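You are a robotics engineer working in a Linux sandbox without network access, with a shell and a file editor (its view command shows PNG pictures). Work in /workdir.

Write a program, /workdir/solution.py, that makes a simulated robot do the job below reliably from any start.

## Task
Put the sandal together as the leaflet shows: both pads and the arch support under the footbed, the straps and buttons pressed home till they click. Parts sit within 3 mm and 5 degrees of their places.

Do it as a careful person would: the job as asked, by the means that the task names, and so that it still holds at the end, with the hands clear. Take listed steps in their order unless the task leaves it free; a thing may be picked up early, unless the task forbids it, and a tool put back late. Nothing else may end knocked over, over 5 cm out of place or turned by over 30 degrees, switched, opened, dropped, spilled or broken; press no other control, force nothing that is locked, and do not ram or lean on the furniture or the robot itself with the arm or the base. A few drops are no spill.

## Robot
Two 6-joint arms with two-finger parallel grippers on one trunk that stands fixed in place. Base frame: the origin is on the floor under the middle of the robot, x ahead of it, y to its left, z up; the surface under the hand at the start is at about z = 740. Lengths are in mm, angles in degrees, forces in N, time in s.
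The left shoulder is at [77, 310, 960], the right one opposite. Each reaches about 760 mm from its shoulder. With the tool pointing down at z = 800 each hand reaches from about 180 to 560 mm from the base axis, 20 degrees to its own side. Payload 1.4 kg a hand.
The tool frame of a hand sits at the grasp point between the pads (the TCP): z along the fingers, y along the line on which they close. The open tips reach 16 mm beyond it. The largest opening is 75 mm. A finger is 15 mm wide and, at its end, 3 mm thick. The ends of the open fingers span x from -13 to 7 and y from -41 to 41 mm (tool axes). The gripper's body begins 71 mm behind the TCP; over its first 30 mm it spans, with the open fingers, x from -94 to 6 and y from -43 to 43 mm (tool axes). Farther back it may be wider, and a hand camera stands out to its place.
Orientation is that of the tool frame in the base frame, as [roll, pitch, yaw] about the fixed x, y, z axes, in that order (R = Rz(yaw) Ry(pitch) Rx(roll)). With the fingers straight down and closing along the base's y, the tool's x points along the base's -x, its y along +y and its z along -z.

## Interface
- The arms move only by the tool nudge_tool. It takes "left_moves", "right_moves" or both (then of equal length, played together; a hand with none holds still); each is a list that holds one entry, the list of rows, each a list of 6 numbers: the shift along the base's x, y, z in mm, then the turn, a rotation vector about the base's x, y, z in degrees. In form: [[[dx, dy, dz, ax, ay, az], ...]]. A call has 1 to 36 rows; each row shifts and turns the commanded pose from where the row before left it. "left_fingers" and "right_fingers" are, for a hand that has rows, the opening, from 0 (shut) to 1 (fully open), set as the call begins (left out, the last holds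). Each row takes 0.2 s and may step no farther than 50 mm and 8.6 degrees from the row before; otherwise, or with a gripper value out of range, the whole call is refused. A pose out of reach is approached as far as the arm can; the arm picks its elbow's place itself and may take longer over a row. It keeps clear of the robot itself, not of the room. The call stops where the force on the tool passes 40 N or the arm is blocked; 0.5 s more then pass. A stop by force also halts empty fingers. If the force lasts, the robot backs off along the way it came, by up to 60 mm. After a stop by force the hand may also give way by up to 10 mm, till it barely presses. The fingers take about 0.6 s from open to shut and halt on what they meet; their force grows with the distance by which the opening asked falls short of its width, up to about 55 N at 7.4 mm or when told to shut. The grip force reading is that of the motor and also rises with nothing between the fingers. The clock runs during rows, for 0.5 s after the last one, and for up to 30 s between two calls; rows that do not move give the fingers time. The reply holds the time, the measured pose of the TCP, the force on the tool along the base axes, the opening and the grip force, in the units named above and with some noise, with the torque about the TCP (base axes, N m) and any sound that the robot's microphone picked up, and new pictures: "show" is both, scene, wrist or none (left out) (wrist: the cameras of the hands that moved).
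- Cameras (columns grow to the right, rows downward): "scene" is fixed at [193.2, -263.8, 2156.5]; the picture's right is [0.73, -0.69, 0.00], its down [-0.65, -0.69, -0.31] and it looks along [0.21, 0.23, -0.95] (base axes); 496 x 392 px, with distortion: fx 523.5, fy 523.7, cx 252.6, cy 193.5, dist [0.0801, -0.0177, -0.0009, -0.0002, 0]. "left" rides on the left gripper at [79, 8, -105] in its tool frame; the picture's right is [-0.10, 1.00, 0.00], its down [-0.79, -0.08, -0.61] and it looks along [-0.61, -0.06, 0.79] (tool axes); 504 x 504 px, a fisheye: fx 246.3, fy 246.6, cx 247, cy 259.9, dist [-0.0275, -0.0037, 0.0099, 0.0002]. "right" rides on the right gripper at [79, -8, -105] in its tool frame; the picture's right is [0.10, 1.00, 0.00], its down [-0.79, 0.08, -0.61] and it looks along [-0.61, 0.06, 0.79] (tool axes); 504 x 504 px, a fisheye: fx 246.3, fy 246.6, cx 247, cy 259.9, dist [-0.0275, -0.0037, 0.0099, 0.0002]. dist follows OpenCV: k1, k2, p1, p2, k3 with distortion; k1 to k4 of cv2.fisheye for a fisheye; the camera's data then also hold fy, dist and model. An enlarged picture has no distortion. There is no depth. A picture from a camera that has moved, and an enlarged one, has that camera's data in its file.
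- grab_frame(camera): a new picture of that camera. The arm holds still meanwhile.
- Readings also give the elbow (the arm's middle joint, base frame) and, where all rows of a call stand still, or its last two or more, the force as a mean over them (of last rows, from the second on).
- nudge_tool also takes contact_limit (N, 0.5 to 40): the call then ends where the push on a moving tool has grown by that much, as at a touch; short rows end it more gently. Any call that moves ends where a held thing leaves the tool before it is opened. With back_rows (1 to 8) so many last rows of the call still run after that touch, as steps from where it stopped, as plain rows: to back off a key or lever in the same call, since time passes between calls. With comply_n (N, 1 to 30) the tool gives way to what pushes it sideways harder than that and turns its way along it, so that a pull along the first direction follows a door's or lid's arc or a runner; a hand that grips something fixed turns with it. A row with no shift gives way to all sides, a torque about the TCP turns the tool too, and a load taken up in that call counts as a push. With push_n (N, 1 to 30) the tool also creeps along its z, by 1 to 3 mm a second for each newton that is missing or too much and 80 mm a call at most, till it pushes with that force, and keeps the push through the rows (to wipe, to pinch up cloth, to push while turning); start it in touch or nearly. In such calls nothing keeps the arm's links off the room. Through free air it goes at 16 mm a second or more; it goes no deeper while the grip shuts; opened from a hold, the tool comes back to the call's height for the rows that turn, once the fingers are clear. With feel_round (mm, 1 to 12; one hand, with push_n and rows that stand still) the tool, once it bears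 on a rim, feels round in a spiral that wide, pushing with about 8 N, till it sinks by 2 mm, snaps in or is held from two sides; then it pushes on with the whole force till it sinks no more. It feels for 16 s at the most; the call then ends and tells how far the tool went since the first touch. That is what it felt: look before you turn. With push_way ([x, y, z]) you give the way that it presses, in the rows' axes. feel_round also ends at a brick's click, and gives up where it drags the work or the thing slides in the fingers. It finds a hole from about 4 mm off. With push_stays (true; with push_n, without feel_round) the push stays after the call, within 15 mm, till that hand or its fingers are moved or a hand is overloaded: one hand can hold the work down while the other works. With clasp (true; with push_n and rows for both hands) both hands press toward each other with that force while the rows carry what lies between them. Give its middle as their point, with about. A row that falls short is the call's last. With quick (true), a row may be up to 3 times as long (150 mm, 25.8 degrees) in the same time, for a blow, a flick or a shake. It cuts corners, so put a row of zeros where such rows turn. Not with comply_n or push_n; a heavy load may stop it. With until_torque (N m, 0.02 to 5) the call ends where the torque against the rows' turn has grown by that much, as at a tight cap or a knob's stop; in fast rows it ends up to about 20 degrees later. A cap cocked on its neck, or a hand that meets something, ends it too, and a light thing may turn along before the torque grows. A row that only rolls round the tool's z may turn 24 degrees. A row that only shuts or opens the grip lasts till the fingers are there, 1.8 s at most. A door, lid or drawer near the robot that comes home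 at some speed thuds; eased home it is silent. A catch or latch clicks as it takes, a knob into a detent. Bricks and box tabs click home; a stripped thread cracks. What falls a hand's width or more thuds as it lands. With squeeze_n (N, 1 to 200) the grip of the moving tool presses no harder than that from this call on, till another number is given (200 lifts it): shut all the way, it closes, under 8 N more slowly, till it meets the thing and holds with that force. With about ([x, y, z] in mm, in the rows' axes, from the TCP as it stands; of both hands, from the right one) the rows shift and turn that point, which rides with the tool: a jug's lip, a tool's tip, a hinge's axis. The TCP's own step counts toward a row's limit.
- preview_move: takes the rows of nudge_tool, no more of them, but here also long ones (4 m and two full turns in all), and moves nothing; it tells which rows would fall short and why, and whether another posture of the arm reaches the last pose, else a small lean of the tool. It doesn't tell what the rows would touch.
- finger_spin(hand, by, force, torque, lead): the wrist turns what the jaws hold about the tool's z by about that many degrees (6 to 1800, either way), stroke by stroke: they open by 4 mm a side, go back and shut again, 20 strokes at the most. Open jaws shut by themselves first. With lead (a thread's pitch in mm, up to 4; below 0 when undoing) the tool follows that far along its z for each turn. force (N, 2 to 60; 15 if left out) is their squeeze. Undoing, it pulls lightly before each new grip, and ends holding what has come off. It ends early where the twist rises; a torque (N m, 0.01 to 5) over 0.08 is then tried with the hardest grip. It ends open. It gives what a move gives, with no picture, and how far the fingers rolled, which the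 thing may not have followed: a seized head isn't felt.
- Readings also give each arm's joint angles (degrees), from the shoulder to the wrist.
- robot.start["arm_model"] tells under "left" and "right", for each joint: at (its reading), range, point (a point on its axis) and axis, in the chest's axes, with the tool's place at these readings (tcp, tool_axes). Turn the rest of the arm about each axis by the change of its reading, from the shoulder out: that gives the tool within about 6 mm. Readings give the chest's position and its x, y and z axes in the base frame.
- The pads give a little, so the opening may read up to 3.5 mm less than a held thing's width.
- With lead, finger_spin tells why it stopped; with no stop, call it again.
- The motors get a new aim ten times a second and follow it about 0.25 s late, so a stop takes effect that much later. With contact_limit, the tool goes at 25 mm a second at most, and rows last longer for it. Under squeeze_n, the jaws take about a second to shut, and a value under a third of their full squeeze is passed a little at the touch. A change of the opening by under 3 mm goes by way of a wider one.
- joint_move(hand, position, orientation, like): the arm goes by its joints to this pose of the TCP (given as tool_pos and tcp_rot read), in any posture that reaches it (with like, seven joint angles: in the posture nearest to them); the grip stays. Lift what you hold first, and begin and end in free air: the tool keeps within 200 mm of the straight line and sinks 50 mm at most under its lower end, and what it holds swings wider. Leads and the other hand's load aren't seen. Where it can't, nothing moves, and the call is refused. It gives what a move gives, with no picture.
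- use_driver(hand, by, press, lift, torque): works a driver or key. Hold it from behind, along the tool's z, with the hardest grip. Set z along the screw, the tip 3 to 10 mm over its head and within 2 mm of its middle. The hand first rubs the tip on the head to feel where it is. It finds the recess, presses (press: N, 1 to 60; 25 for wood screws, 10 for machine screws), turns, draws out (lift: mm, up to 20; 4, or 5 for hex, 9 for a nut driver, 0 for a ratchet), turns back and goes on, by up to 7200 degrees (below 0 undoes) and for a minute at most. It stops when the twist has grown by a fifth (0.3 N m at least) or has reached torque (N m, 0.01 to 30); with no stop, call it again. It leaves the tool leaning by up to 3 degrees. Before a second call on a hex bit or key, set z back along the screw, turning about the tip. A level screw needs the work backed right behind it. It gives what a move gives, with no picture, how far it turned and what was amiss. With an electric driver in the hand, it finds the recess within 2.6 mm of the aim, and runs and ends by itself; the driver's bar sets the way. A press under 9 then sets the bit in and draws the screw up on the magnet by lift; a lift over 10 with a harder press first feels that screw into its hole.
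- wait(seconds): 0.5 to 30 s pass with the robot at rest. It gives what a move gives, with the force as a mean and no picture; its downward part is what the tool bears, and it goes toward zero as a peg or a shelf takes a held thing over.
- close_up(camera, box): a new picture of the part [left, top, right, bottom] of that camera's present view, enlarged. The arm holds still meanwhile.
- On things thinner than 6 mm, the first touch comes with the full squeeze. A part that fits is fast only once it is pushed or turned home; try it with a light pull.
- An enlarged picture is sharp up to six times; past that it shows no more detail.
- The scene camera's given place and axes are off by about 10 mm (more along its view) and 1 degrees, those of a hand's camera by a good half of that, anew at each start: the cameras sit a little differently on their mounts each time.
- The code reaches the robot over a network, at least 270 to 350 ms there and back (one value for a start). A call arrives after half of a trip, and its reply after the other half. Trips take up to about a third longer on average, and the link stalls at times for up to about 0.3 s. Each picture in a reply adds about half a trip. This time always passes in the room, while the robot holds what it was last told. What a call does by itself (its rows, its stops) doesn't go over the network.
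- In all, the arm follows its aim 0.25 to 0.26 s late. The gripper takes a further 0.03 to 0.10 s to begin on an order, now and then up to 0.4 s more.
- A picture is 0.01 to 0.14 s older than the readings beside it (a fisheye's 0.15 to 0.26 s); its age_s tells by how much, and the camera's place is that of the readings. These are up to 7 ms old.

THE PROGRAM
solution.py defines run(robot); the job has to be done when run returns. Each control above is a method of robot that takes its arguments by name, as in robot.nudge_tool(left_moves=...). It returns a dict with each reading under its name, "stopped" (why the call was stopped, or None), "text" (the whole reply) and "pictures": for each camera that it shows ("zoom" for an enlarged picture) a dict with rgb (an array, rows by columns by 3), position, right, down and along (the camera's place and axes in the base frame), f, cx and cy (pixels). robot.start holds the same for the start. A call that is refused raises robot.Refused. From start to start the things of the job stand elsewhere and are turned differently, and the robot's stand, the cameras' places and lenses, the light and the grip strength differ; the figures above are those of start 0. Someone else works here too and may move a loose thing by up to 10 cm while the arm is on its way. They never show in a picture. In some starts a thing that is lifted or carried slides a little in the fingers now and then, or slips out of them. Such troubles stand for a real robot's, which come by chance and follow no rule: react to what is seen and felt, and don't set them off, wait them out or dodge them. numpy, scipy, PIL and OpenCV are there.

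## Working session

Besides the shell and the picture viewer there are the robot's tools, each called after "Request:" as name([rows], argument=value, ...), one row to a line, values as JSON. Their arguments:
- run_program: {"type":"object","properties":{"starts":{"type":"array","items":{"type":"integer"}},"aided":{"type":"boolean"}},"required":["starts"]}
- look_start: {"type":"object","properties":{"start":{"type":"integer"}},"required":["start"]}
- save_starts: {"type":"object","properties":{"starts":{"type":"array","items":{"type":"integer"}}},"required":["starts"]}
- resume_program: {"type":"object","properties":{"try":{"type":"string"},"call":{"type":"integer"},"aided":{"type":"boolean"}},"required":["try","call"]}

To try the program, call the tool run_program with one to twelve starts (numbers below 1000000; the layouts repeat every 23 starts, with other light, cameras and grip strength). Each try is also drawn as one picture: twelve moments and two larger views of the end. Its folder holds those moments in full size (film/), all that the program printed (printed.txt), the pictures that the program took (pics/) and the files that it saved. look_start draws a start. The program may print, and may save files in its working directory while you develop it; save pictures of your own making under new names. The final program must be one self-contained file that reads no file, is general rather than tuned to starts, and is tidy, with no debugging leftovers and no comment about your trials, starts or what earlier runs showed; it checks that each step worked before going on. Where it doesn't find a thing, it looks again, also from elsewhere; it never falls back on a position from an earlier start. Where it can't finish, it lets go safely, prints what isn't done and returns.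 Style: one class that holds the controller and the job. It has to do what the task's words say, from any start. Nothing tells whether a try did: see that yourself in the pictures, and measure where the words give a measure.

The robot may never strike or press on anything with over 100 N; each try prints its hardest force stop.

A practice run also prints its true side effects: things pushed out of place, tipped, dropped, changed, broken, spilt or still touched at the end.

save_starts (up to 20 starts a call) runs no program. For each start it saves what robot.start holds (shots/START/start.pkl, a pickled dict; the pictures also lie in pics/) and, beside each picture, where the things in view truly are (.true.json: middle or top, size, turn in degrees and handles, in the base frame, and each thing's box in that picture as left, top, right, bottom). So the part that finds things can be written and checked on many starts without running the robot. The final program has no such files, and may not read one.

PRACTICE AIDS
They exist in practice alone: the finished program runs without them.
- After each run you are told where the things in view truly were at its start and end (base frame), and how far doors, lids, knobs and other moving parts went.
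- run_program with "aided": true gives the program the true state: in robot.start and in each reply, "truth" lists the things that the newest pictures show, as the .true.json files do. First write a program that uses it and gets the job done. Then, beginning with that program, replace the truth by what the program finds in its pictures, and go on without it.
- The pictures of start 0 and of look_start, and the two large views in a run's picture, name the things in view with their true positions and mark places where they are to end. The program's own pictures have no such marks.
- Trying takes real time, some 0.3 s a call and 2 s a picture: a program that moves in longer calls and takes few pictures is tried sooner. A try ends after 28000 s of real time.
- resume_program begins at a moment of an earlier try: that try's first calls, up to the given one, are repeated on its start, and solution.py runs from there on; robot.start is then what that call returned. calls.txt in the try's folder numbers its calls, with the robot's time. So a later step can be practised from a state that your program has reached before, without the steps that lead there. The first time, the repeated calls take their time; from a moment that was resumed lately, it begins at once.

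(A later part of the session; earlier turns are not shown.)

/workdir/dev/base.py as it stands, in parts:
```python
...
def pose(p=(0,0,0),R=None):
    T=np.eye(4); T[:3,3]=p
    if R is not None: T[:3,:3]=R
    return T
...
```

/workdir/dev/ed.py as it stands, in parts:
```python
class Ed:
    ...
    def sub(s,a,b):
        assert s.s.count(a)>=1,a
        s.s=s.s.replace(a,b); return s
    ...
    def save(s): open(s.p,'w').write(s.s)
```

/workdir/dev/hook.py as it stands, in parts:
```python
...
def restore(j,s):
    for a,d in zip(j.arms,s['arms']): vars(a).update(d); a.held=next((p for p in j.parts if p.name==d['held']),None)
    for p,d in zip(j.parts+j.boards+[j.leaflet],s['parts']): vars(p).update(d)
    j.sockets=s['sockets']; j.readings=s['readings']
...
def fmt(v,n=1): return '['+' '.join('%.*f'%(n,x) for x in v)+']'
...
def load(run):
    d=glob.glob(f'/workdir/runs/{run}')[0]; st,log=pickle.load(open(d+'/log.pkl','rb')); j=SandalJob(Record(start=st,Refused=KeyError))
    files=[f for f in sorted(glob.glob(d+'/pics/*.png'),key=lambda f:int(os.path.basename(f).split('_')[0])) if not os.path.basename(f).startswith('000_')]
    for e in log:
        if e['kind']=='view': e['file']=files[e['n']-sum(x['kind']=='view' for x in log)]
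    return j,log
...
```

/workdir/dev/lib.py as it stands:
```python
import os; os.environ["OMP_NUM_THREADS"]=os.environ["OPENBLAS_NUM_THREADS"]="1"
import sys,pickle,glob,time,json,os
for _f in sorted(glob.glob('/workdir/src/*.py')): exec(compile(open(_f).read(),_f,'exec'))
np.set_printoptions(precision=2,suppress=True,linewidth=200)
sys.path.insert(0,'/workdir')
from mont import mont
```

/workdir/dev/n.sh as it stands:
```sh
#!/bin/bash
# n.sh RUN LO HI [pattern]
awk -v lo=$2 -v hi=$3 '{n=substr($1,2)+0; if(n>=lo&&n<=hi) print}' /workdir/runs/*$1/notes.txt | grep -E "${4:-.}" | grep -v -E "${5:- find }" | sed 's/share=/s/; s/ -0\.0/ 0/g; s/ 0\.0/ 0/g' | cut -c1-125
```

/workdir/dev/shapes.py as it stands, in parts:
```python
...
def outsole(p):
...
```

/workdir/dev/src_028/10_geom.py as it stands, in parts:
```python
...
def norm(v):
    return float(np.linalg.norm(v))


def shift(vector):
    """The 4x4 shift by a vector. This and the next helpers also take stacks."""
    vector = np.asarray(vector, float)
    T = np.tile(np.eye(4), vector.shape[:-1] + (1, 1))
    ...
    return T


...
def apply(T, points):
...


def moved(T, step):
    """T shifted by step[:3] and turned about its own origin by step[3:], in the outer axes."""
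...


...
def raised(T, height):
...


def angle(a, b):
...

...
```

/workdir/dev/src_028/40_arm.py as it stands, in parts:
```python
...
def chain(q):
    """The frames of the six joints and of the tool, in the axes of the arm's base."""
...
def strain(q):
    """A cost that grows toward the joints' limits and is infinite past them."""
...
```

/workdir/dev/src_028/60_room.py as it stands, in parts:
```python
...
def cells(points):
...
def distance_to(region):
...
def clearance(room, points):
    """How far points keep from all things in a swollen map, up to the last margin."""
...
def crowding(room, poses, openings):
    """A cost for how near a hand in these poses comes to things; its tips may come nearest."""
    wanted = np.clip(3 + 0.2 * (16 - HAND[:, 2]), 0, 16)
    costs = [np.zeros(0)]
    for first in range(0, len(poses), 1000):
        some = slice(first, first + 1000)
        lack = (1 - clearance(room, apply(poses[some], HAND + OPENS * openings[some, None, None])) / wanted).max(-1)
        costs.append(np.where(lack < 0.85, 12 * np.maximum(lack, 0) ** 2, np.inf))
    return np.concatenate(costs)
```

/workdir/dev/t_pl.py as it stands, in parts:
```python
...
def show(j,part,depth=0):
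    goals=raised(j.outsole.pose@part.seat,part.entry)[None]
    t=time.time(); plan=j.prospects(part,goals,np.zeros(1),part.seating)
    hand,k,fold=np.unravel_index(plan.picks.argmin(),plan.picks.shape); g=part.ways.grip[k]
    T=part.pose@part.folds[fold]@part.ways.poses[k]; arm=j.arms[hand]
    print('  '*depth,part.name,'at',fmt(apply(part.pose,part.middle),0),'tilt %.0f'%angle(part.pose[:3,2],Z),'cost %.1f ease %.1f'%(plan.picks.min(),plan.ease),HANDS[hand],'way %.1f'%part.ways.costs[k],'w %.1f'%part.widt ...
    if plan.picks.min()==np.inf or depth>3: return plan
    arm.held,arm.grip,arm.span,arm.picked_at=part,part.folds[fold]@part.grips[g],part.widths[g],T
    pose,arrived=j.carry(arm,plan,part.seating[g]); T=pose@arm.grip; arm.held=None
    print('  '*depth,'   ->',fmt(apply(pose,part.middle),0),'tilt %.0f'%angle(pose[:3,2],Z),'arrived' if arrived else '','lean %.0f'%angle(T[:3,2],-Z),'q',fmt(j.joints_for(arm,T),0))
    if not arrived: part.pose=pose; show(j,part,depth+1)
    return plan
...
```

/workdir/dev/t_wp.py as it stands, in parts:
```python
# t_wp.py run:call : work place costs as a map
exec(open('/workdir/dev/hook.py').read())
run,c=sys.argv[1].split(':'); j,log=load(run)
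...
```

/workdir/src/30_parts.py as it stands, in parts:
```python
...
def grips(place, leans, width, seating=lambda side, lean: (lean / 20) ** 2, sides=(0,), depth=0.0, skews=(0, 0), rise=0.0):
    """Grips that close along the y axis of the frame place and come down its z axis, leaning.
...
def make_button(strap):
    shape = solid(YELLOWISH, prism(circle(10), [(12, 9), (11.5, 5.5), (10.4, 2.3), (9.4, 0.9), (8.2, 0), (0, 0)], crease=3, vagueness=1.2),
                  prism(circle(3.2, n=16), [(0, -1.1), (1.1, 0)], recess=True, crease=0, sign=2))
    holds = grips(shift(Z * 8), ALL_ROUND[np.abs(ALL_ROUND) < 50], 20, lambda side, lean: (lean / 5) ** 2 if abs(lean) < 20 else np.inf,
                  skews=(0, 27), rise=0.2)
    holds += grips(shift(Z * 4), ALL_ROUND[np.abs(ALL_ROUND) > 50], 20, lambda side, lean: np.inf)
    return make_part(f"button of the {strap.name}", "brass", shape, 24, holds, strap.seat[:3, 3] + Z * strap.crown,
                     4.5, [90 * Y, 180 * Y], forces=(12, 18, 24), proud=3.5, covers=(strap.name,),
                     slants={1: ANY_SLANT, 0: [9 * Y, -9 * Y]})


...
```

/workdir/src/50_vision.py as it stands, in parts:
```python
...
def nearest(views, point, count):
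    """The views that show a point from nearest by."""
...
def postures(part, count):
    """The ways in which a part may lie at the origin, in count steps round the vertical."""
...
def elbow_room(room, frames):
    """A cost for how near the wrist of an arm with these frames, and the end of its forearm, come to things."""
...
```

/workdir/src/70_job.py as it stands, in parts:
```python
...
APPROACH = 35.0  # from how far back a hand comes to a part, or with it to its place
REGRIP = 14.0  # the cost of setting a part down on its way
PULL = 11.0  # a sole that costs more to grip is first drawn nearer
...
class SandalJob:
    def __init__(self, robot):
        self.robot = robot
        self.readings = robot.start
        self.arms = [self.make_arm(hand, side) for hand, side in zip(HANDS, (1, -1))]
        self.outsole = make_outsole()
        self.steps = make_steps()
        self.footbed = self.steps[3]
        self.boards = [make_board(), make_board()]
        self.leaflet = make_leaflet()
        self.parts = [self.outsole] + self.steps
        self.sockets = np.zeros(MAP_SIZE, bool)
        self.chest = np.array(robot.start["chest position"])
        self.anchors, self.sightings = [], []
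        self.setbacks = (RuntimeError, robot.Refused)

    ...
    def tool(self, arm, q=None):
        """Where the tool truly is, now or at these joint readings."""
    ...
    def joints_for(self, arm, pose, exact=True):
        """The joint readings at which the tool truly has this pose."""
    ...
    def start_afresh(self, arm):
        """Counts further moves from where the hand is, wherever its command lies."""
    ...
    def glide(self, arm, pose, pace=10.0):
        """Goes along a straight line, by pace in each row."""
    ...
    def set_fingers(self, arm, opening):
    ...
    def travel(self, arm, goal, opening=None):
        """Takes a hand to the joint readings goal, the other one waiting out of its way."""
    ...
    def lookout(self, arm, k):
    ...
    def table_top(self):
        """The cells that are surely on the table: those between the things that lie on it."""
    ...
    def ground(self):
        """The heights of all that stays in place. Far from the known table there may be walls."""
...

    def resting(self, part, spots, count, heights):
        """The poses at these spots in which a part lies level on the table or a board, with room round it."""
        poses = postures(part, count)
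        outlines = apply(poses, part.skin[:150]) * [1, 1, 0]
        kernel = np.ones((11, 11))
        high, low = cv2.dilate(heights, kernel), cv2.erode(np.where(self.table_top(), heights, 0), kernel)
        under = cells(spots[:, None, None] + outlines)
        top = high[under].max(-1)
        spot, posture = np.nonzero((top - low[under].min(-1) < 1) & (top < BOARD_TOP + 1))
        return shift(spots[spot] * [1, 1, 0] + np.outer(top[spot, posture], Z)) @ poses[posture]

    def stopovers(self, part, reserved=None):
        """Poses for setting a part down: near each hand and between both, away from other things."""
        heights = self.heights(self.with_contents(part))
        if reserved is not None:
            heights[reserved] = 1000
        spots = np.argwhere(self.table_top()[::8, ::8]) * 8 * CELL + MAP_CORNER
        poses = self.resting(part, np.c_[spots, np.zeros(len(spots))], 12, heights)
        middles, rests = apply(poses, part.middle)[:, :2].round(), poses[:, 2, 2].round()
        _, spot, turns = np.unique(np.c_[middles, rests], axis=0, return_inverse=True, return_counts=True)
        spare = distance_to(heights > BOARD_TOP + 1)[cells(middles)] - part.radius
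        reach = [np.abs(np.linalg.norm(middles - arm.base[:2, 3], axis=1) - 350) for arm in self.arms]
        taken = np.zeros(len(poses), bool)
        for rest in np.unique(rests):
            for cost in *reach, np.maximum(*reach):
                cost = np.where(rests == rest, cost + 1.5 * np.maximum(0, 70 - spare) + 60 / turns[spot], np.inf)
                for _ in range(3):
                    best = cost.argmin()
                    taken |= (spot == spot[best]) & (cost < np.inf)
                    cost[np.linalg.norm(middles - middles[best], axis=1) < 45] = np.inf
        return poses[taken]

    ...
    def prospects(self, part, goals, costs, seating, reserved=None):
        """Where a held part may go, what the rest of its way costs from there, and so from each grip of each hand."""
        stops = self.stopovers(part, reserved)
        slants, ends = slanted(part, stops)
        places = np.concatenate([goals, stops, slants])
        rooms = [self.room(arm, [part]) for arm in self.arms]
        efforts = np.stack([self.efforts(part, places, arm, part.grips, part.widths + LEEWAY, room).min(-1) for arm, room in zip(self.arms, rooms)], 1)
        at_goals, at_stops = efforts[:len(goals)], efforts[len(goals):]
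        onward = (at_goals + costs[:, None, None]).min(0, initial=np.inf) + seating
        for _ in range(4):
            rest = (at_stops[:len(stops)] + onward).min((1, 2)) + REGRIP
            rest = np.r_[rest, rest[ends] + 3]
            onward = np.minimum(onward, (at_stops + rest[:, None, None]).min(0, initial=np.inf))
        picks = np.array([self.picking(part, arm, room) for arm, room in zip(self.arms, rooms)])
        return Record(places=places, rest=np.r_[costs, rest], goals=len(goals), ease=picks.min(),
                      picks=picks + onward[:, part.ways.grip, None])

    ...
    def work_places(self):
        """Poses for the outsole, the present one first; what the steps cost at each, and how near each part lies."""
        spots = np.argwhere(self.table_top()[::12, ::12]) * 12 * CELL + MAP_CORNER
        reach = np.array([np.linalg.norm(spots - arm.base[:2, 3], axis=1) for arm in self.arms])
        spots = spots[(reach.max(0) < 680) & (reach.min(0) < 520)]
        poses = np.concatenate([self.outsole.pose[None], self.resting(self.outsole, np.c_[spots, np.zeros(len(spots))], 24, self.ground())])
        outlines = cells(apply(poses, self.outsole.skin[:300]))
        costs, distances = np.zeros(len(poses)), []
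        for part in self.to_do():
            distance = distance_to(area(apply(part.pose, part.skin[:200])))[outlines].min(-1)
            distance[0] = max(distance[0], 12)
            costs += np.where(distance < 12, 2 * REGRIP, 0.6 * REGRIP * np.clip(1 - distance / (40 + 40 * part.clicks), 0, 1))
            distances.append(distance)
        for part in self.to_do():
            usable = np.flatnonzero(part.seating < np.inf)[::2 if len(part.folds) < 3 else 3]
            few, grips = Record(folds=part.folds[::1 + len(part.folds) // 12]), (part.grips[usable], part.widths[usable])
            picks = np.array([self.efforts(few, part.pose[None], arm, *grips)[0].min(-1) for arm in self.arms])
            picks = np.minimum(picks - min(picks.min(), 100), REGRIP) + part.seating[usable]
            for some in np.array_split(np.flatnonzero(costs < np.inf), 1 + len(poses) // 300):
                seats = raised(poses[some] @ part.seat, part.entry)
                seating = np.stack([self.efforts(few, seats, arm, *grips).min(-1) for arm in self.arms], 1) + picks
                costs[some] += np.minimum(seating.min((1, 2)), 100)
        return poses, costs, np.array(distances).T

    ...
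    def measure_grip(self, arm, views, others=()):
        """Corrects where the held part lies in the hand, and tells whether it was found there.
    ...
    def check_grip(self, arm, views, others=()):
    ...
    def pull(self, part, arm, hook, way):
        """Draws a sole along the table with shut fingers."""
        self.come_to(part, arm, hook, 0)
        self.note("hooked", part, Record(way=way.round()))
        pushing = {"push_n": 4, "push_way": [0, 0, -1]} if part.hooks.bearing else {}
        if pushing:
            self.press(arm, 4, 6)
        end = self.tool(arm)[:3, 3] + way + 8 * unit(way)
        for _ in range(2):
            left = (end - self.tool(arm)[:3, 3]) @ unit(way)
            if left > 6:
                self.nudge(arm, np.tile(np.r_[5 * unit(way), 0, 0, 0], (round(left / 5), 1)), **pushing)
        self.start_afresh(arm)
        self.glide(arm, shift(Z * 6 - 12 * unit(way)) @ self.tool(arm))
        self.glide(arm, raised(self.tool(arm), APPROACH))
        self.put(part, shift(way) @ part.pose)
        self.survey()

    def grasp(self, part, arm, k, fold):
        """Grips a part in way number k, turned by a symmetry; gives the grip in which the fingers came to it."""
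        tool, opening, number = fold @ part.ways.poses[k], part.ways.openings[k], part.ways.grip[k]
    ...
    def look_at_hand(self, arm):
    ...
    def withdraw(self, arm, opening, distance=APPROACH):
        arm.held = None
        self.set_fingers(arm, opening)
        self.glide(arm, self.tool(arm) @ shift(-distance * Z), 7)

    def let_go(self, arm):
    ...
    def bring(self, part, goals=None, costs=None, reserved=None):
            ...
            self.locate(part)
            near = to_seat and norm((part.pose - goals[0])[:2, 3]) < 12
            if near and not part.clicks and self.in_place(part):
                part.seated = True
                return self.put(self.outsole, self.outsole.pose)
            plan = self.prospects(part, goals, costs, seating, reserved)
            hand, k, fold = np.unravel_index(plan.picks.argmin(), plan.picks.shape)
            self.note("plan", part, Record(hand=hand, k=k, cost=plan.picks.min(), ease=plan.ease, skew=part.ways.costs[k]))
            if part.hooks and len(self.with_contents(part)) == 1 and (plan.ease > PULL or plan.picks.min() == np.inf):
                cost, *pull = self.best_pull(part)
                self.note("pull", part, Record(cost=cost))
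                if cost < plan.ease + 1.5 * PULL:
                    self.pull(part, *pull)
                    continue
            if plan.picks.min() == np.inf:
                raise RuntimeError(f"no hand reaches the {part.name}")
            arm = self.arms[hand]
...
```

```bash
cd /workdir; cat > /tmp/a.py <<'E'
exec(open('/workdir/dev/hook.py').read())
j,log=load('029_start273')
for c in (277,391,513):
    e=[x for x in log if x['kind']=='plan' and x['call']==c][0]; restore(j,e['state']); part=next(p for p in j.parts if p.name==e['part']); arm=j.arms[1]
    print(c,fmt(apply(part.pose,part.middle)),'up',fmt(part.pose[:3,2],2),len(part.ways.poses))
    room=j.room(arm,[part]); W=part.ways
    tools=(part.pose@part.folds[None]@W.poses[:,None]).reshape(-1,4,4); op=np.repeat(W.openings,24); wi=np.repeat(np.arange(len(op)//24),24)
    st=[tools,tools@shift(-APPROACH*Z),raised(tools,APPROACH*.7)]
    S=np.array([strain(j.joints_for(arm,s)) for s in st]); ok=np.flatnonzero(S.sum(0)<np.inf)
    out=[]
    for k in ok:
        wanted=np.clip(3+0.2*(16-HAND[:,2]),0,16)
        L=[(1-clearance(room,apply(s[k],HAND+OPENS*op[k]))/wanted) for s in st[:2]]
        el=[elbow_room(room,arm.base@chain(j.joints_for(arm,s[k][None],False)))[0] for s in st[:2]]
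        out.append((max(L[0].max(),L[1].max()),k,L,el))
    out.sort(key=lambda o:o[0])
    for m,k,L,el in out[:8]:
        g=W.grip[wi[k]]
        print('  lack %.2f %.2f at'%(L[0].max(),L[1].max()),fmt(HAND[L[0].argmax()],0),fmt(HAND[L[1].argmax()],0),'el',fmt(el),'strain %.1f'%(S[:,k].sum()/2),'skew %.1f'%W.costs[wi[k]],'lean %.0f'%angle(part.grips[g][:3,2],-Z),'z',fmt(tools[k][:3,2],2),'y',fmt(tools[k][:3,1],2),'seat %.1f'%part.seating[g])
E
python /tmp/a.py
```

```text
277 [182.7 -378.7 750.5] up [-0.59 -0.00 0.81] 126
  lack 0.94 0.25 at [-10 -1 8] [10 2 -50] el [0.0 0.0] strain 0.0 skew 4.6 lean 45 z [-0.12 0.28 -0.95] y [0.10 0.96 0.27] seat inf
  lack 1.03 0.25 at [-10 1 8] [10 2 -50] el [0.0 0.0] strain 3.1 skew 4.6 lean 45 z [-0.11 -0.30 -0.95] y [-0.13 0.95 -0.29] seat inf
  lack 1.04 0.62 at [87 -20 -99] [10 2 -50] el [0.0 0.0] strain 0.3 skew 4.6 lean 38 z [0.01 0.27 -0.96] y [0.10 0.96 0.27] seat inf
  lack 1.10 0.94 at [87 20 -99] [9 27 -56] el [0.0 0.0] strain 7.3 skew 4.6 lean 38 z [0.02 -0.29 -0.96] y [-0.13 0.95 -0.29] seat inf
  lack 1.14 0.94 at [-1 -0 16] [9 27 -56] el [0.0 0.0] strain 5.5 skew 0.0 lean 38 z [-0.00 -0.17 -0.99] y [-0.22 0.96 -0.16] seat inf
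  lack 1.15 0.25 at [-10 -1 8] [10 2 -50] el [0.0 0.0] strain 0.0 skew 6.3 lean 45 z [-0.11 0.38 -0.92] y [-0.00 0.92 0.38] seat inf
  lack 1.21 0.25 at [-1 -0 16] [10 2 -50] el [0.0 0.0] strain 2.2 skew 0.0 lean 45 z [-0.13 -0.20 -0.97] y [-0.22 0.96 -0.16] seat inf
  lack 1.23 0.25 at [-10 1 8] [10 2 -50] el [0.0 0.0] strain 3.5 skew 6.3 lean 45 z [-0.10 -0.41 -0.91] y [-0.03 0.91 -0.40] seat inf
391 [182.6 -379.1 750.5] up [-0.59 0.00 0.80] 126
  lack 0.85 0.25 at [-10 -1 8] [10 2 -50] el [0.0 0.0] strain 0.0 skew 4.6 lean 45 z [-0.12 0.25 -0.96] y [0.07 0.97 0.24] seat inf
  lack 0.94 0.62 at [10 -22 -50] [10 -22 -50] el [0.0 0.0] strain 0.0 skew 4.6 lean 45 z [-0.13 0.22 -0.97] y [0.45 0.88 0.14] seat inf
  lack 0.98 0.62 at [87 -20 -99] [10 2 -50] el [0.0 0.0] strain 0.4 skew 4.6 lean 38 z [0.01 0.24 -0.97] y [0.07 0.97 0.24] seat inf
  lack 1.05 0.25 at [-10 -1 8] [10 2 -50] el [0.0 0.0] strain 0.0 skew 6.3 lean 45 z [-0.12 0.36 -0.93] y [-0.02 0.93 0.36] seat inf
  lack 1.09 0.25 at [-1 -0 16] [10 2 -50] el [0.0 0.0] strain 2.5 skew 0.0 lean 45 z [-0.12 -0.22 -0.97] y [-0.25 0.95 -0.19] seat inf
  lack 1.09 0.62 at [-1 0 16] [10 -22 -50] el [0.0 0.0] strain 0.0 skew 6.3 lean 45 z [-0.19 0.12 -0.97] y [0.53 0.85 0.00] seat inf
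  lack 1.13 0.25 at [-10 1 8] [10 2 -50] el [0.0 0.0] strain 3.4 skew 4.6 lean 45 z [-0.10 -0.33 -0.94] y [-0.15 0.94 -0.31] seat inf
  lack 1.15 0.62 at [-1 -1 16] [9 27 -56] el [0.0 0.0] strain 0.8 skew 9.2 lean 45 z [-0.24 -0.12 -0.96] y [-0.66 0.75 0.07] seat inf
513 [476.5 -393.3 750.8] up [0.63 -0.01 0.78] 126
  lack -0.30 -1.75 at [-10 0 8] [10 2 -50] el [0.0 0.0] strain 0.0 skew 9.2 lean 15 z [-0.25 -0.33 -0.91] y [0.96 -0.17 -0.20] seat 9.0
  lack -0.30 -1.75 at [-10 -1 8] [10 2 -50] el [0.0 0.0] strain 0.0 skew 9.2 lean 8 z [-0.20 -0.07 -0.98] y [0.91 -0.39 -0.16] seat 2.2
  lack -0.30 -1.75 at [-10 -1 8] [10 2 -50] el [0.0 0.0] strain 0.1 skew 9.2 lean 0 z [-0.25 -0.19 -0.95] y [0.91 -0.39 -0.16] seat 0.0
  lack -0.30 -0.50 at [8 -0 4] [-96 -27 -56] el [0.0 0.0] strain 1.1 skew 9.2 lean 0 z [-0.25 -0.19 -0.95] y [-0.91 0.39 0.16] seat 0.0
  lack -0.30 -0.62 at [7 0 14] [105 20 -116] el [0.0 0.0] strain 0.8 skew 9.2 lean 8 z [-0.29 -0.30 -0.91] y [0.91 -0.39 -0.16] seat 2.2
  lack -0.18 -0.50 at [8 -0 4] [-96 -27 -56] el [0.0 0.0] strain 0.2 skew 9.2 lean 8 z [-0.20 -0.07 -0.98] y [-0.91 0.39 0.16] seat 2.2
  lack -0.15 -0.50 at [7 0 14] [87 20 -99] el [0.0 0.0] strain 3.2 skew 9.2 lean 15 z [-0.33 -0.41 -0.85] y [0.91 -0.39 -0.16] seat 9.0
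  lack -0.11 -0.50 at [-13 0 4] [105 20 -116] el [0.0 0.0] strain 1.5 skew 6.3 lean 30 z [-0.11 0.21 -0.97] y [0.75 -0.62 -0.22] seat inf
```

```bash
cd /workdir; for d in runs/02[1-9]_*; do awk -v d=$d '/ plan /{p=$0} / closed /{ if (p !~ /skew=0.00/) {split(p,a," "); s=a[length(a)]; getline nx; split(nx,b," "); print substr(d,6), $1, $2, "w",$5, s, b[3], nx ~ / grip / ? b[4] b[5] " " b[6] " " b[7] " " b[8] " " b[9] " " b[10] : ""}}' $d/notes.txt; done | grep -E 'bmid|bins'
```

```text
029_start271 #445 bmid w 19.1 skew=6.33 grip [0.54.0 -0.2 14.4 -1.9 2.1] share=0.96
029_start273 #398 bmid w 19.1 skew=4.58 grip [0.00.0 0.0 0.0 0.0 0.0] share=0.00
029_start273 #520 bins w 0.0 skew=9.24 find 
029_start273 #586 bins w 0.0 skew=9.24 find awk: fatal: cannot open file `runs/023_start173/notes.txt' for reading: No such file or directory
awk: fatal: cannot open file `runs/027_start219/notes.txt' for reading: No such file or directory
```

```bash
cd /workdir; for s in 255 257 263 271; do echo == $s; awk '/locate|pregrasp|aim|grip/{ if (match($0,/share=[0-9.]+/)) { v=substr($0,RSTART+6,RLENGTH-6)+0; if (v<0.46) print } }' runs/029_start$s/notes.txt | cut -c1-130; done
```

```text
== 255
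#353 bmid pregrasp d[-0.0 -0.0 0.0 0.0 0.0 0.0] tilt 1 share=0.00 merit=-140.00
== 257
#47 outs pregrasp d[0.4 10.9 1.7 -0.2 -1.0 1.0] tilt 1 share=0.09 merit=-252.77
#256 toe  aim [0.5 3.6 4.2 1.1 -1.3 0.0] share=0.44 merit=-37.15
== 263
#295 toe  locate d[-19.9 3.9 -0.6 84.3 37.1 -8.3] tilt 90 share=0.03 merit=-228.35
#570 bins grip [0.0 0.0 0.0 0.0 0.0 0.0] share=0.00 merit=0.00
== 271
#325 toe  aim [-2.4 3.4 -0.4 0.2 0.1 0.1] share=0.42 merit=-53.75
#470 bins pregrasp d[-0.0 -0.0 0.0 0.0 0.0 0.0] tilt 0 share=0.00 merit=-140.00
```

```bash
cd /workdir; python dev/t_g.py 029_start255:353 029_start257:47,256 029_start263:295,295-,570 029_start271:325,470; grep -h -i -E "moved|slid|slip|other|person" runs/029_start{255,257,263,271}/*.txt | head
```

```text
(no output)
```

View /workdir/pics/a.png

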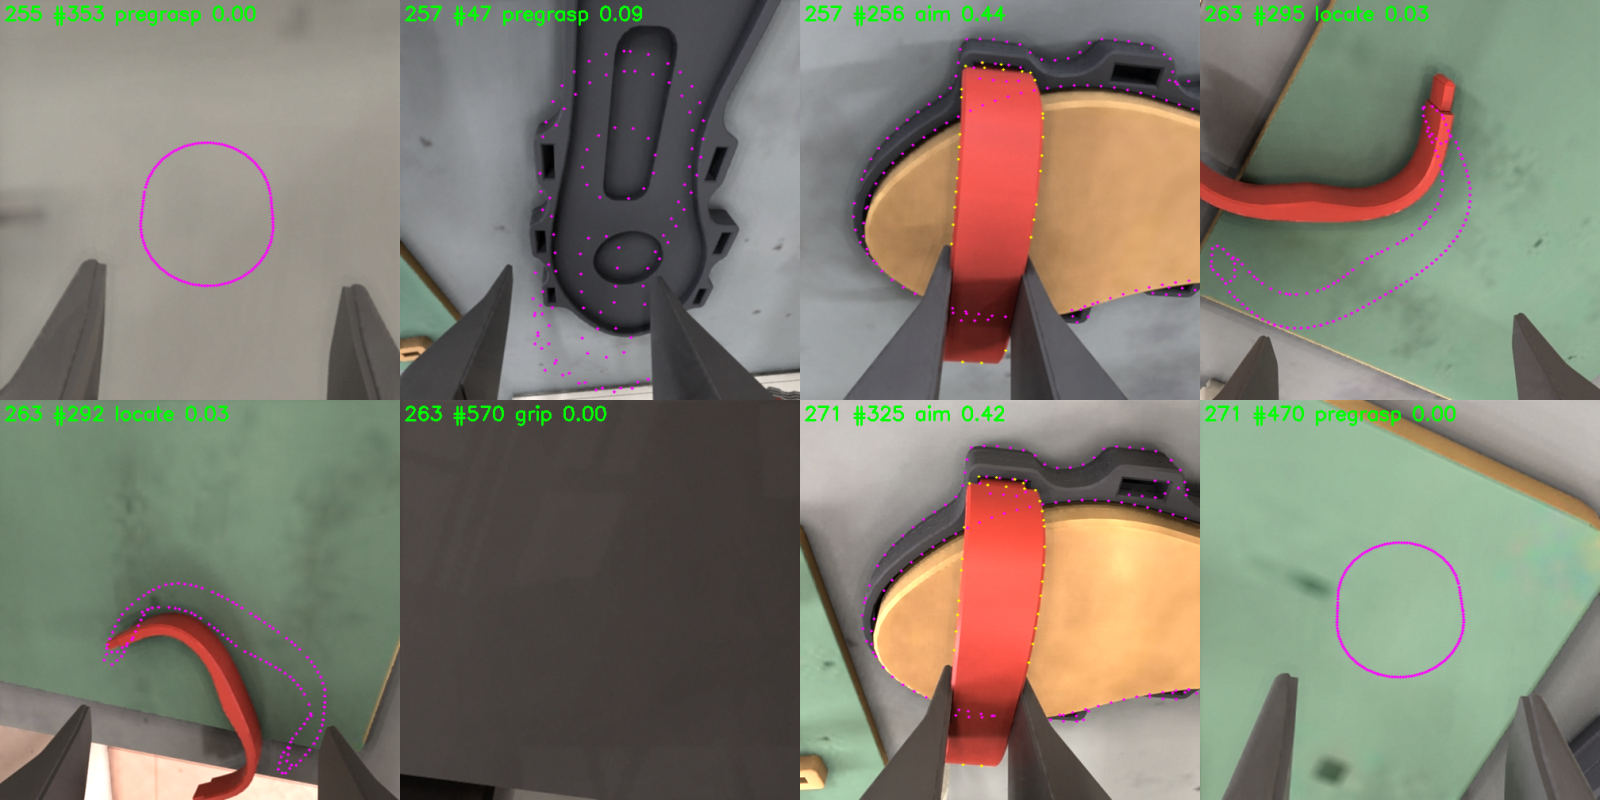

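```bash
cd /workdir; dev/n.sh 029_start263 250 360 . ' find |align'; dev/n.sh 029_start263 555 640 bins ' find |align'
```

```text
#251 foot pregrasp d[0.7 1.6 0 -0.2 0.2 0.1] tilt 0 s0.98 merit=370.86
#255 foot closed w 53.9 off=[-0.5 -0.3  0.  -0.2 -0.  -0.1] opening=65.51
#257 foot grip [-0.9 0 -0.3 -0.2 -0.1 0] s0.98 merit=161.00
#257 foot place  place=0 goals=1 cost=1.27
#261 foot grip [0.4 -0.1 0.1 0.5 0.1 -0.1] s0.98 merit=162.00
#261 foot aim [-0.3 0.2 -0.3 -0.4 -0.3 0] s0.76 merit=36.41
#262 foot ready [-0.3 0.7 12.8 0.1 -0.1 0] F[0 -2 3]
#263 foot touch [-0.6 -0.7 1.5 -0.4 -0.1 -0.1] F[0 2 12]
#264 foot aim [0.1 -0.7 -0.4 -0.6 -0.2 -0.1] s0.77 merit=43.79
#264 foot entered [-0.9 0.2 1.6 -0.2 -0.2 -0.1] F[0 2 12]
#270 foot check  off=1.20 s1.00
#274 toe  locate d[0.4 1.4 1.0 -0.6 -0.4 0.4] tilt 90 s0.96 merit=233.04
#274 toe  plan  hand=1 k=732 cost=27.64 ease=0.22 skew=2.03
#277 toe  pregrasp d[0.6 1.1 -9.6 0.7 0 -0.2] tilt 89 s0.83 merit=205.25
#281 toe  closed w 8.0 off=[-0.4  0.5 -0.6  0.1  0.3 -0.1] opening=20.53
#283 toe  grip [-1.6 0.1 -0.3 1.4 0.2 1.2] s0.91 merit=118.00
#283 toe  place  place=48 goals=1 cost=19.83
#286 toe  grip [-0.0 0 -0.1 -0.6 -0.5 -0.1] s0.92 merit=125.06
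#288 toe  down [0.5 -3.0 -1.8 -1.5 -1.3 -0.9] F[-3 -4 10]
#288 toe  leave  opening=31.60 nearness=[ 9. 12. 17.] costs=[5. 4. 5.]
#295 toe  locate d[-19.9 3.9 -0.6 84.3 37.1 -8.3] tilt 90 s0.03 merit=-228.35
#329 outs survey 
#329 outs work [426 -252 740] cost=23.11 stay=25.72
#333 outs locate d[1.6 -0.7 0.2 -0.6 -0.4 0.1] tilt 0 s0.87 merit=105.00
#337 foot check  off=1.13 s1.00
#341 toe  locate d[2.3 -1.5 -1.2 0.3 -0.7 -0.3] tilt 90 s0.95 merit=225.59
#341 toe  plan  hand=1 k=732 cost=22.29 ease=0.15 skew=2.03
#344 toe  pregrasp d[-1.3 0.3 -0.2 0 0.4 -0.2] tilt 90 s0.83 merit=202.61
#348 toe  closed w 7.5 off=[ 0.7 -0.8 -0.5  0.1  0.1  0. ] opening=20.53
#350 toe  grip [-0.1 0.2 -0.3 0.6 -0.4 0.6] s0.92 merit=124.00
#350 toe  place  place=45 goals=1 cost=20.75
#353 toe  grip [-0.1 0 -0.1 -0.1 -0.2 -0.1] s0.91 merit=121.27
#355 toe  down [1.2 -1.2 -1.4 -1.1 -1.4 -0.7] F[-1 -1 10]
#355 toe  leave  opening=31.50 nearness=[ 9. 12. 18.] costs=[4. 4. 5.]
#560 bins locate d[3.8 0.3 0.9 -3.4 -10.5 4.4] tilt 0 s0.90 merit=312.00
#560 bins plan  hand=1 k=38 cost=5.55 ease=2.61 skew=0.00
#564 bins pregrasp d[-3.7 -0.3 1.9 -0.1 0.5 0.7] tilt 1 s1.00 merit=140.00
#568 bins closed w 18.8 off=[-0.8 -0.  -0.4 -0.4 -0.  -0.1] opening=29.97
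#570 bins grip [0.0 0 0 0 0 0] s0.00 merit=0.00
#571 bins place  place=0 goals=0 cost=3.70
#574 bins grip [0.8 0.2 -1.2 -0.3 -0.8 0] s1.00 merit=151.00
#576 bins down [2.4 -1.6 -7.4 0 0.2 0] F[0 2 12]
#576 bins leave  opening=42.80 nearness=[22. 32. 44.] costs=[1. 0. 0.]
#634 bins locate d[0.8 -0.3 3.1 4.7 1.3 0.3] tilt 0 s0.91 merit=491.00
#634 bins plan  hand=1 k=45 cost=1.27 ease=1.27 skew=0.00
#637 bins pregrasp d[1.5 -1.3 -4.2 -0.6 0.9 0] tilt 1 s0.89 merit=109.87
```

```bash
cd /workdir; python dev/t_c.py 029_start263 286 292 0 | cut -c1-210; cat > /tmp/a.py <<'E'
exec(open('/workdir/dev/hook.py').read())
j,log=load('029_start263')
for e in log:
    if e['kind']=='call' and 283<=e['call']<=296 and e['reply'].get('truth'):
        for t in e['reply']['truth']:
            if 'toe' in t['name']: print(e['call'],t['centre'],t.get('yaw'),t.get('size'))
    if e['kind'] in('leave','down') and e['call'] in (288,355):
        restore(j,e['state']); p=j.steps[4]; print(e['kind'],fmt(p.pose[:3,3]),fmt(p.pose[:3,0],2),fmt(p.pose[:3,2],2),'tool',fmt(j.tool(j.arms[1])[:3,3]),fmt(j.tool(j.arms[1])[:3,2],2),fmt(j.tool(j.arms[1])[:3,1],2))
        print(distance_to(~j.table_top())[cells(p.pose[:3,3])])
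E
python /tmp/a.py
```

```text
286 close_up right
287 set_down/close_in/drive r 3 [1 -3 -8 -0 -1 -0] {} -> [466 60 809] J [59 64 0 87 -26 151 -65] q [59 64 73 -12 61 -65] F [-3 -6 5] w 7.6
     
288 bring/set_down/press r 10 [0 0 0 0 0 0] {'push_n': 6, 'push_way': [0, 0, -1]} -> [466 58 798] J [59 67 0 85 -28 153 -67] q [59 67 71 -15 63 -67] F [-3 -4 10] w 7.6
     
289 leave_standing/withdraw/set_fingers r 3 [0 0 0 0 0 0] {'right_fingers': 0.42133333333333334} -> [465 58 791] J [59 68 0 85 -28 153 -66] q [59 68 71 -15 63 -66] F [-1 -1 4] w 31.7
     
290 withdraw/glide/drive r 9 [-59 10 10 1 1 0] {} -> [408 70 795] J [66 63 0 90 -18 156 -54] q [66 63 76 -5 66 -54] F [4 6 -5] w 31.7
     
291 travel/follow_route/drive r 17 [14 -40 72 -10 60 36] {'right_fingers': 1.0} -> [422 29 869] J [47 36 0 85 41 89 -82] q [47 36 71 55 -1 -82] F [6 7 -2] w 74.8
     
292 close_up right
283 [329.0, -553.0, 787.0] 4.0 [22.0, 105.0, 53.0]
284 [448.0, 40.0, 801.0] -59.0 [22.0, 105.0, 53.0]
285 [451.0, 37.0, 795.0] -59.0 [22.0, 105.0, 53.0]
286 [451.0, 37.0, 795.0] -59.0 [22.0, 105.0, 53.0]
287 [451.0, 35.0, 785.0] -59.0 [22.0, 105.0, 53.0]
288 [450.0, 34.0, 776.0] -60.0 [22.0, 105.0, 53.0]
down [331.2 -565.0 760.1] [-0.00 0.00 -1.00] [-0.88 0.48 0.00] tool [465.1 45.8 792.3] [0.95 -0.18 -0.24] [-0.28 -0.20 -0.94]
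8.3938
leave [442.5 25.0 749.5] [0.49 -0.87 0.03] [-0.02 0.03 1.00] tool [465.1 45.8 792.3] [0.95 -0.18 -0.24] [-0.28 -0.20 -0.94]
63.581387
289 [452.0, 34.0, 775.0] -60.0 [22.0, 105.0, 53.0]
290 [424.0, 45.0, 772.0] -57.0 [22.0, 105.0, 53.0]
291 [420.0, 72.0, 760.0] -74.0 [22.0, 105.0, 53.0]
292 [420.0, 72.0, 760.0] -74.0 [22.0, 105.0, 53.0]
293 [420.0, 72.0, 760.0] -74.0 [22.0, 105.0, 53.0]
294 [420.0, 72.0, 760.0] -74.0 [22.0, 105.0, 53.0]
295 [420.0, 72.0, 760.0] -74.0 [22.0, 105.0, 53.0]
296 [420.0, 72.0, 760.0] -74.0 [22.0, 105.0, 53.0]
down [421.0 87.6 760.3] [-0.01 -0.00 -1.00] [-0.30 -0.95 0.00] tool [465.2 47.4 793.1] [0.95 -0.18 -0.23] [-0.27 -0.18 -0.95]
2.0
leave [443.2 26.8 749.8] [0.49 -0.87 0.03] [-0.02 0.02 1.00] tool [465.2 47.4 793.1] [0.95 -0.18 -0.23] [-0.27 -0.18 -0.95]
63.193787
```

```bash
cd /workdir; cp -r src dev/src_029; cat dev/ed.py; cat > /tmp/e.py <<'E'
exec(open('/workdir/dev/ed.py').read())
e=Ed('/workdir/src/70_job.py')
e.sub('''        self.anchors, self.sightings = [], []
''','''        self.anchors, self.sightings, self.dead_ends = [], [], []
''')
e.sub('''    def resting(self, part, spots, count, heights):
        """The poses at these spots in which a part lies level on the table or a board, with room round it."""
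''','''    def resting(self, part, spots, count, heights, overhang=0):
        """The poses at these spots in which a part lies level on the table or a board, with room round it."""
''')
e.sub('''np.where(self.table_top(), heights, 0), kernel)''','''np.where(distance_to(self.table_top()) <= overhang, heights, 0), kernel)''')
e.sub('''        poses = np.concatenate([self.outsole.pose[None], self.resting(self.outsole, np.c_[spots, np.zeros(len(spots))], 24, self.ground())])
''','''        poses = self.resting(self.outsole, np.c_[spots, np.zeros(len(spots))], 24, self.ground(), 24)
        poses = np.concatenate([self.outsole.pose[None], poses])
''')
e.sub('''        costs, distances = np.zeros(len(poses)), []
''','''        costs, distances = np.zeros(len(poses)), []
        for pose in self.dead_ends:
            costs += 4 * REGRIP * np.exp(-np.square(gap(poses, pose) / 25).sum(-1))
''')
e.sub('''        reach = [np.abs(np.linalg.norm(middles - arm.base[:2, 3], axis=1) - 350) for arm in self.arms]
''','''        risk = 1.5 * (np.maximum(0, 70 - spare) + np.maximum(0, 45 - distance_to(~self.table_top())[cells(middles)]))
        reach = [np.abs(np.linalg.norm(middles - arm.base[:2, 3], axis=1) - 350) for arm in self.arms]
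''')
e.sub('cost + 1.5 * np.maximum(0, 70 - spare) + 60 / turns[spot]','cost + risk + 60 / turns[spot]')
e.sub('''near each hand and between both, away from other things."""''','''near each hand and between both, away from other things and the edge."""''')
e.sub('''goals=len(goals), ease=picks.min(),
''','''goals=len(goals), ease=picks.min(), hopeless=onward.min() == np.inf,
''')
e.sub('''            if part.hooks and len(self.with_contents''','''            if plan.hopeless:
                self.dead_ends += [self.outsole.pose] * to_seat
                raise RuntimeError(f"no hand can take the {part.name} to its place")
            if part.hooks and len(self.with_contents''')
e.sub('''        self.glide(arm, raised(self.tool(arm), APPROACH))
        self.check_grip(arm, self.look_at_hand(arm), [reached, moved(reached, gap(arm.grip, reached) / 2)])
''','''        self.glide(arm, raised(self.tool(arm), APPROACH))
        others = [reached, moved(reached, gap(arm.grip, reached) / 2)]
        if not self.measure_grip(arm, self.look_at_hand(arm), others):
            self.travel(arm, self.lookout(arm, 0))
            self.check_grip(arm, self.look_at_hand(arm), others)
''')
e.sub('''        arm.held = None
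        self.set_fingers(arm, opening)
        self.glide(arm, self.tool(arm) @ shift(-distance * Z), 7)
''','''        """Opens the fingers and backs away. A hand that bore on the part sinks as it opens, and first rises again."""
        arm.held, tool = None, self.tool(arm)
        self.set_fingers(arm, opening)
        self.start_afresh(arm)
        self.glide(arm, tool)
        self.glide(arm, tool @ shift(-distance * Z), 7)
''')
e.save()
e=Ed('/workdir/src/60_room.py')
e.sub('''    """A cost for how near a hand in these poses comes to things; its tips may come nearest."""
    wanted = np.clip(3 + 0.2 * (16 - HAND[:, 2]), 0, 16)
''','''    """A cost for how near a hand in these poses comes to things. Its tips may come nearest, and at need graze them."""
    wanted, limit = np.clip(3 + 0.2 * (16 - HAND[:, 2]), 0, 16), np.where(HAND[:, 2] > 3, 1.25, 0.85)
''')
e.sub('''        lack = (1 - clearance(room, apply(poses[some], HAND + OPENS * openings[some, None, None])) / wanted).max(-1)
        costs.append(np.where(lack < 0.85, 12 * np.maximum(lack, 0) ** 2, np.inf))
''','''        lack = 1 - clearance(room, apply(poses[some], HAND + OPENS * openings[some, None, None])) / wanted
        worst = np.maximum(lack.max(-1), 0)
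        costs.append(np.where((lack < limit).all(-1), 12 * worst ** 2 + 40 * (worst > 0.85), np.inf))
''')
e.save()
e=Ed('/workdir/src/30_parts.py')
e.sub('skews=(0, 27), rise=0.2','skews=(0, 18), rise=0.2')
e.save()
E
python /tmp/e.py; python dev/t_pl.py 029_start273:277,334,391,513,579 029_start271:bu 029_start263:274 2>&1 | cut -c1-190; python dev/t_wp.py 029_start253:60
```

```text
class Ed:
    def __init__(s,p): s.p='/workdir/'+p; s.s=open(s.p).read()
    def sub(s,a,b):
        assert s.s.count(a)>=1,a
        s.s=s.s.replace(a,b); return s
    def cut(s,a,b,new):
        assert s.s.count(a)==1,a
        i=s.s.index(a); k=s.s.index(b,i+1) if b else len(s.s); s.s=s.s[:i]+new+s.s[k:]; return s
    def save(s): open(s.p,'w').write(s.s)
029_start273 277
 button of the middle strap at [183 -379 750] tilt 36 cost inf ease inf left way 9.2 w 20.0 pad [0 0 8] lean 83 q [-92 101 18 -9 -66 -147] 4.7s
029_start273 334
 button of the middle strap at [182 -380 751] tilt 37 cost inf ease inf left way 9.2 w 20.0 pad [0 0 8] lean 83 q [-92 105 10 -5 -68 -147] 4.9s
029_start273 391
 button of the middle strap at [183 -379 750] tilt 36 cost 32.2 ease 13.9 right way 4.6 w 20.0 pad [0 0 8] lean 16 q [-35 22 128 44 -7 -34] 4.3s
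    -> [250 -4 750] tilt 30  lean 17 q [60 56 62 76 -3 -20]
   button of the middle strap at [250 -4 750] tilt 30 cost 0.0 ease 0.0 right way 0.0 w 20.0 pad [0 0 8] lean 30 q [53 24 119 9 -19 -34] 4.2s
      -> [448 -105 827] tilt 0 arrived lean 0 q [21 40 67 70 -1 84]
029_start273 513
 button of the instep strap at [476 -393 751] tilt 39 cost 9.3 ease 0.8 right way 9.2 w 20.0 pad [0 0 8] lean 18 q [-13 55 58 76 13 100] 4.3s
    -> [432 -59 842] tilt 0 arrived lean 0 q [27 40 65 73 -1 90]
029_start273 579
 button of the instep strap at [477 -396 751] tilt 36 cost 9.2 ease 0.2 right way 9.2 w 20.0 pad [0 0 8] lean 9 q [-6 54 63 70 1 -96] 3.8s
    -> [434 -63 842] tilt 0 arrived lean 0 q [38 43 60 75 -1 -79]
029_start271 44
 button of the instep strap at [419 -63 746] tilt 0 cost inf ease 1.2 left way 9.2 w 20.0 pad [0 0 8] lean 51 q [-33 96 -1 118 39 -11] 4.9s
029_start263 274
 toe strap at [308 -552 760] tilt 90 cost 27.6 ease 0.2 right way 2.0 w 9.0 pad [-0 37 43] lean 53 q [-36 28 125 -6 44 53] 2.6s
    -> [442 28 775] tilt 0  lean 75 q [59 66 72 -15 62 -66]
   toe strap at [442 28 775] tilt 0 cost 1.8 ease 0.0 right way 0.0 w 22.0 pad [0 1 44] lean 15 q [41 55 49 58 -0 12] 1.9s
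      -> [433 -321 786] tilt 0 arrived lean 15 q [-4 29 92 46 -14 -48]
127 0.4757726192474365
[498 -108 740] 135 76.7 [309 375 39 201 157 171 104 73 41]
[498 -108 740] -45 80.4 [326 373 38 217 160 150 87 50 22]
[498 -84 740] 135 85.2 [289 351 15 181 177 186 123 89 60]
[498 -84 740] -45 86.8 [307 349 16 198 183 169 111 69 35]
[522 -108 740] -45 91.4 [311 369 31 203 149 165 101 66 42]
[450 -12 740] -90 93.3 [223 246 0 111 277 183 142 95 30]
[450 12 740] -90 99.7 [208 222 0 96 296 207 166 119 54]
[474 -36 740] -75 100.8 [239 274 0 128 233 173 128 82 32]
[474 -36 740] -90 100.9 [220 266 0 110 244 163 118 72 16]
[474 -12 740] -75 105.9 [224 250 0 112 252 197 152 106 52]
[474 -12 740] 105 106.6 [220 254 0 111 254 193 148 102 46]
[474 -12 740] -90 107.2 [204 242 0 92 263 187 142 96 36]Traceback (most recent call last):
  File "/tmp/e.py", line 2, in <module>
    e=Ed('/workdir/src/70_job.py')
  File "<string>", line 2, in __init__
FileNotFoundError: [Errno 2] No such file or directory: '/workdir//workdir/src/70_job.py'
```

```bash
cd /workdir; sed -i "s#Ed('/workdir/#Ed('#" /tmp/e.py; python /tmp/e.py; python dev/t_pl.py 029_start273:277,334,391,513,579 029_start263:274 2>&1 | cut -c1-190; python dev/t_wp.py 029_start253:60
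```

```text
029_start273 277
 button of the middle strap at [183 -379 750] tilt 36 cost 73.0 ease 54.7 right way 4.5 w 20.0 pad [0 0 8] lean 16 q [-35 22 128 43 -7 -31] 4.7s
    -> [250 -4 750] tilt 30  lean 17 q [60 56 62 76 -3 -20]
   button of the middle strap at [250 -4 750] tilt 30 cost 0.0 ease 0.0 right way 0.0 w 20.0 pad [0 0 8] lean 30 q [53 24 119 9 -19 -34] 4.2s
      -> [447 -100 827] tilt 0 arrived lean 0 q [22 41 67 70 -1 84]
029_start273 334
 button of the middle strap at [182 -380 751] tilt 37 cost 31.4 ease 13.1 right way 4.5 w 20.0 pad [0 0 8] lean 15 q [-35 21 128 42 -6 -31] 4.5s
    -> [250 -4 750] tilt 30  lean 17 q [60 56 62 76 -3 -20]
   button of the middle strap at [250 -4 750] tilt 30 cost 0.0 ease 0.0 right way 0.0 w 20.0 pad [0 0 8] lean 30 q [53 24 119 9 -19 -34] 4.9s
      -> [447 -105 827] tilt 0 arrived lean 0 q [21 40 68 69 -1 84]
029_start273 391
 button of the middle strap at [183 -379 750] tilt 36 cost 31.1 ease 12.7 right way 4.5 w 20.0 pad [0 0 8] lean 14 q [-34 21 128 42 -6 -31] 4.2s
    -> [250 -4 750] tilt 30  lean 17 q [60 56 62 76 -3 -20]
   button of the middle strap at [250 -4 750] tilt 30 cost 0.0 ease 0.0 right way 0.0 w 20.0 pad [0 0 8] lean 30 q [53 24 119 9 -19 -34] 5.2s
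      -> [448 -105 827] tilt 0 arrived lean 0 q [21 40 67 70 -1 84]
029_start273 513
 button of the instep strap at [476 -393 751] tilt 39 cost 17.8 ease 0.8 right way 8.8 w 20.0 pad [0 0 8] lean 20 q [-16 65 42 90 5 98] 5.5s
    -> [432 -59 842] tilt 0 arrived lean 8 q [25 41 65 72 -9 87]
029_start273 579
 button of the instep strap at [477 -396 751] tilt 36 cost 12.1 ease 0.2 right way 8.8 w 20.0 pad [0 0 8] lean 17 q [-16 59 52 82 7 103] 5.0s
    -> [434 -63 842] tilt 0 arrived lean 8 q [24 41 65 72 -9 86]
029_start263 274
 toe strap at [308 -552 760] tilt 90 cost 27.6 ease 0.2 right way 2.0 w 9.0 pad [-0 37 43] lean 53 q [-36 28 125 -6 44 53] 3.9s
    -> [442 28 775] tilt 0  lean 75 q [59 66 72 -15 62 -66]
   toe strap at [442 28 775] tilt 0 cost 1.8 ease 0.0 right way 0.0 w 22.0 pad [0 1 44] lean 15 q [41 55 49 58 -0 12] 2.1s
      -> [433 -321 786] tilt 0 arrived lean 15 q [-4 29 92 46 -14 -48]
262 0.9232585430145264
[474 -84 740] 135 71.0 [304 353 16 195 191 172 109 72 45]
[474 -84 740] -45 72.5 [322 354 33 212 193 155 107 61 19]
[498 -108 740] 135 76.7 [309 375 39 201 157 171 104 73 41]
[474 -60 740] -45 76.9 [307 330 17 195 213 177 131 85 40]
[498 -108 740] 150 78.9 [320 385 48 220 165 181 127 90 30]
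[498 -108 740] -45 80.4 [326 373 38 217 160 150 87 50 22]
[498 -108 740] 165 83.1 [328 402 66 229 185 171 134 86 18]
[498 -84 740] 135 85.2 [289 351 15 181 177 186 123 89 60]
[498 -84 740] -45 86.8 [307 349 16 198 183 169 111 69 35]
[498 -132 740] -15 87.1 [349 447 112 260 166 149 93 54 13]
[426 -12 740] -90 87.6 [242 250 0 130 295 178 147 100 29]
[498 -84 740] 150 88.3 [301 361 24 197 187 205 150 109 54]
```

```bash
cd /workdir; cat > /tmp/e.py <<'E'
exec(open('/workdir/dev/ed.py').read())
e=Ed('src/70_job.py')
e.sub('''    def resting(self, part, spots, count, heights, overhang=0):
        """The poses at these spots in which a part lies level on the table or a board, with room round it."""
        poses = postures(part, count)
''','''    def resting(self, part, spots, count, heights):
        """The poses at these spots in which a part lies level on the table or a board, with room round it. A sole may overhang a little."""
        poses, overhang = postures(part, count), 24 if part.hooks else 0
''')
e.sub('''        poses = self.resting(self.outsole, np.c_[spots, np.zeros(len(spots))], 24, self.ground(), 24)
        poses = np.concatenate([self.outsole.pose[None], poses])
''','''        poses = np.concatenate([self.outsole.pose[None], self.resting(self.outsole, np.c_[spots, np.zeros(len(spots))], 24, self.ground())])
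''')
e.sub('gap(poses, pose) / 25','gap(poses, pose) / 40')
e.sub(' hopeless=onward.min() == np.inf,','')
e.sub('''            if plan.hopeless:
                self.dead_ends += [self.outsole.pose] * to_seat
                raise RuntimeError(f"no hand can take the {part.name} to its place")
''','''            if plan.picks.min() == np.inf and plan.ease < PULL / 3:
                self.dead_ends += [self.outsole.pose] * to_seat
                raise RuntimeError(f"no hand can take the {part.name} to its place")
''')
e.sub('picks - min(picks.min(), 100), REGRIP)','picks - min(picks.min(), 100), REGRIP * (2 if part.hooks else 1))')
e.save()
E
python /tmp/e.py; python dev/t_pl.py 029_start253:270,317,364 2>&1 | cut -c1-190; python dev/t_wp.py 029_start253:60
```

```text
029_start253 270
 footbed at [588 292 759] tilt 0 cost inf ease 5.7 left way 7.4 w 54.2 pad [-24 -7 14] lean 30 q [-11 63 54 54 -29 96] 0.7s
029_start253 317
 footbed at [555 304 759] tilt 0 cost inf ease 0.2 left way 7.4 w 54.2 pad [-24 -7 14] lean 30 q [-11 56 67 49 -30 94] 0.3s
029_start253 364
 footbed at [525 310 759] tilt 0 cost inf ease 0.0 left way 7.4 w 54.2 pad [-24 -7 14] lean 30 q [-11 53 75 47 -30 89] 0.4s
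262 0.7355935573577881
[474 -84 740] 135 85.0 [304 353 16 195 191 172 109 72 45]
[474 -84 740] -45 86.5 [322 354 33 212 193 155 107 61 19]
[498 -108 740] 135 90.7 [309 375 39 201 157 171 104 73 41]
[474 -60 740] -45 90.9 [307 330 17 195 213 177 131 85 40]
[498 -108 740] 150 92.9 [320 385 48 220 165 181 127 90 30]
[498 -108 740] -45 94.4 [326 373 38 217 160 150 87 50 22]
[498 -108 740] 165 97.1 [328 402 66 229 185 171 134 86 18]
[498 -84 740] 135 99.2 [289 351 15 181 177 186 123 89 60]
[498 -84 740] -45 100.8 [307 349 16 198 183 169 111 69 35]
[498 -132 740] -15 101.1 [349 447 112 260 166 149 93 54 13]
[426 -12 740] -90 101.6 [242 250 0 130 295 178 147 100 29]
[498 -84 740] 150 102.3 [301 361 24 197 187 205 150 109 54]
```

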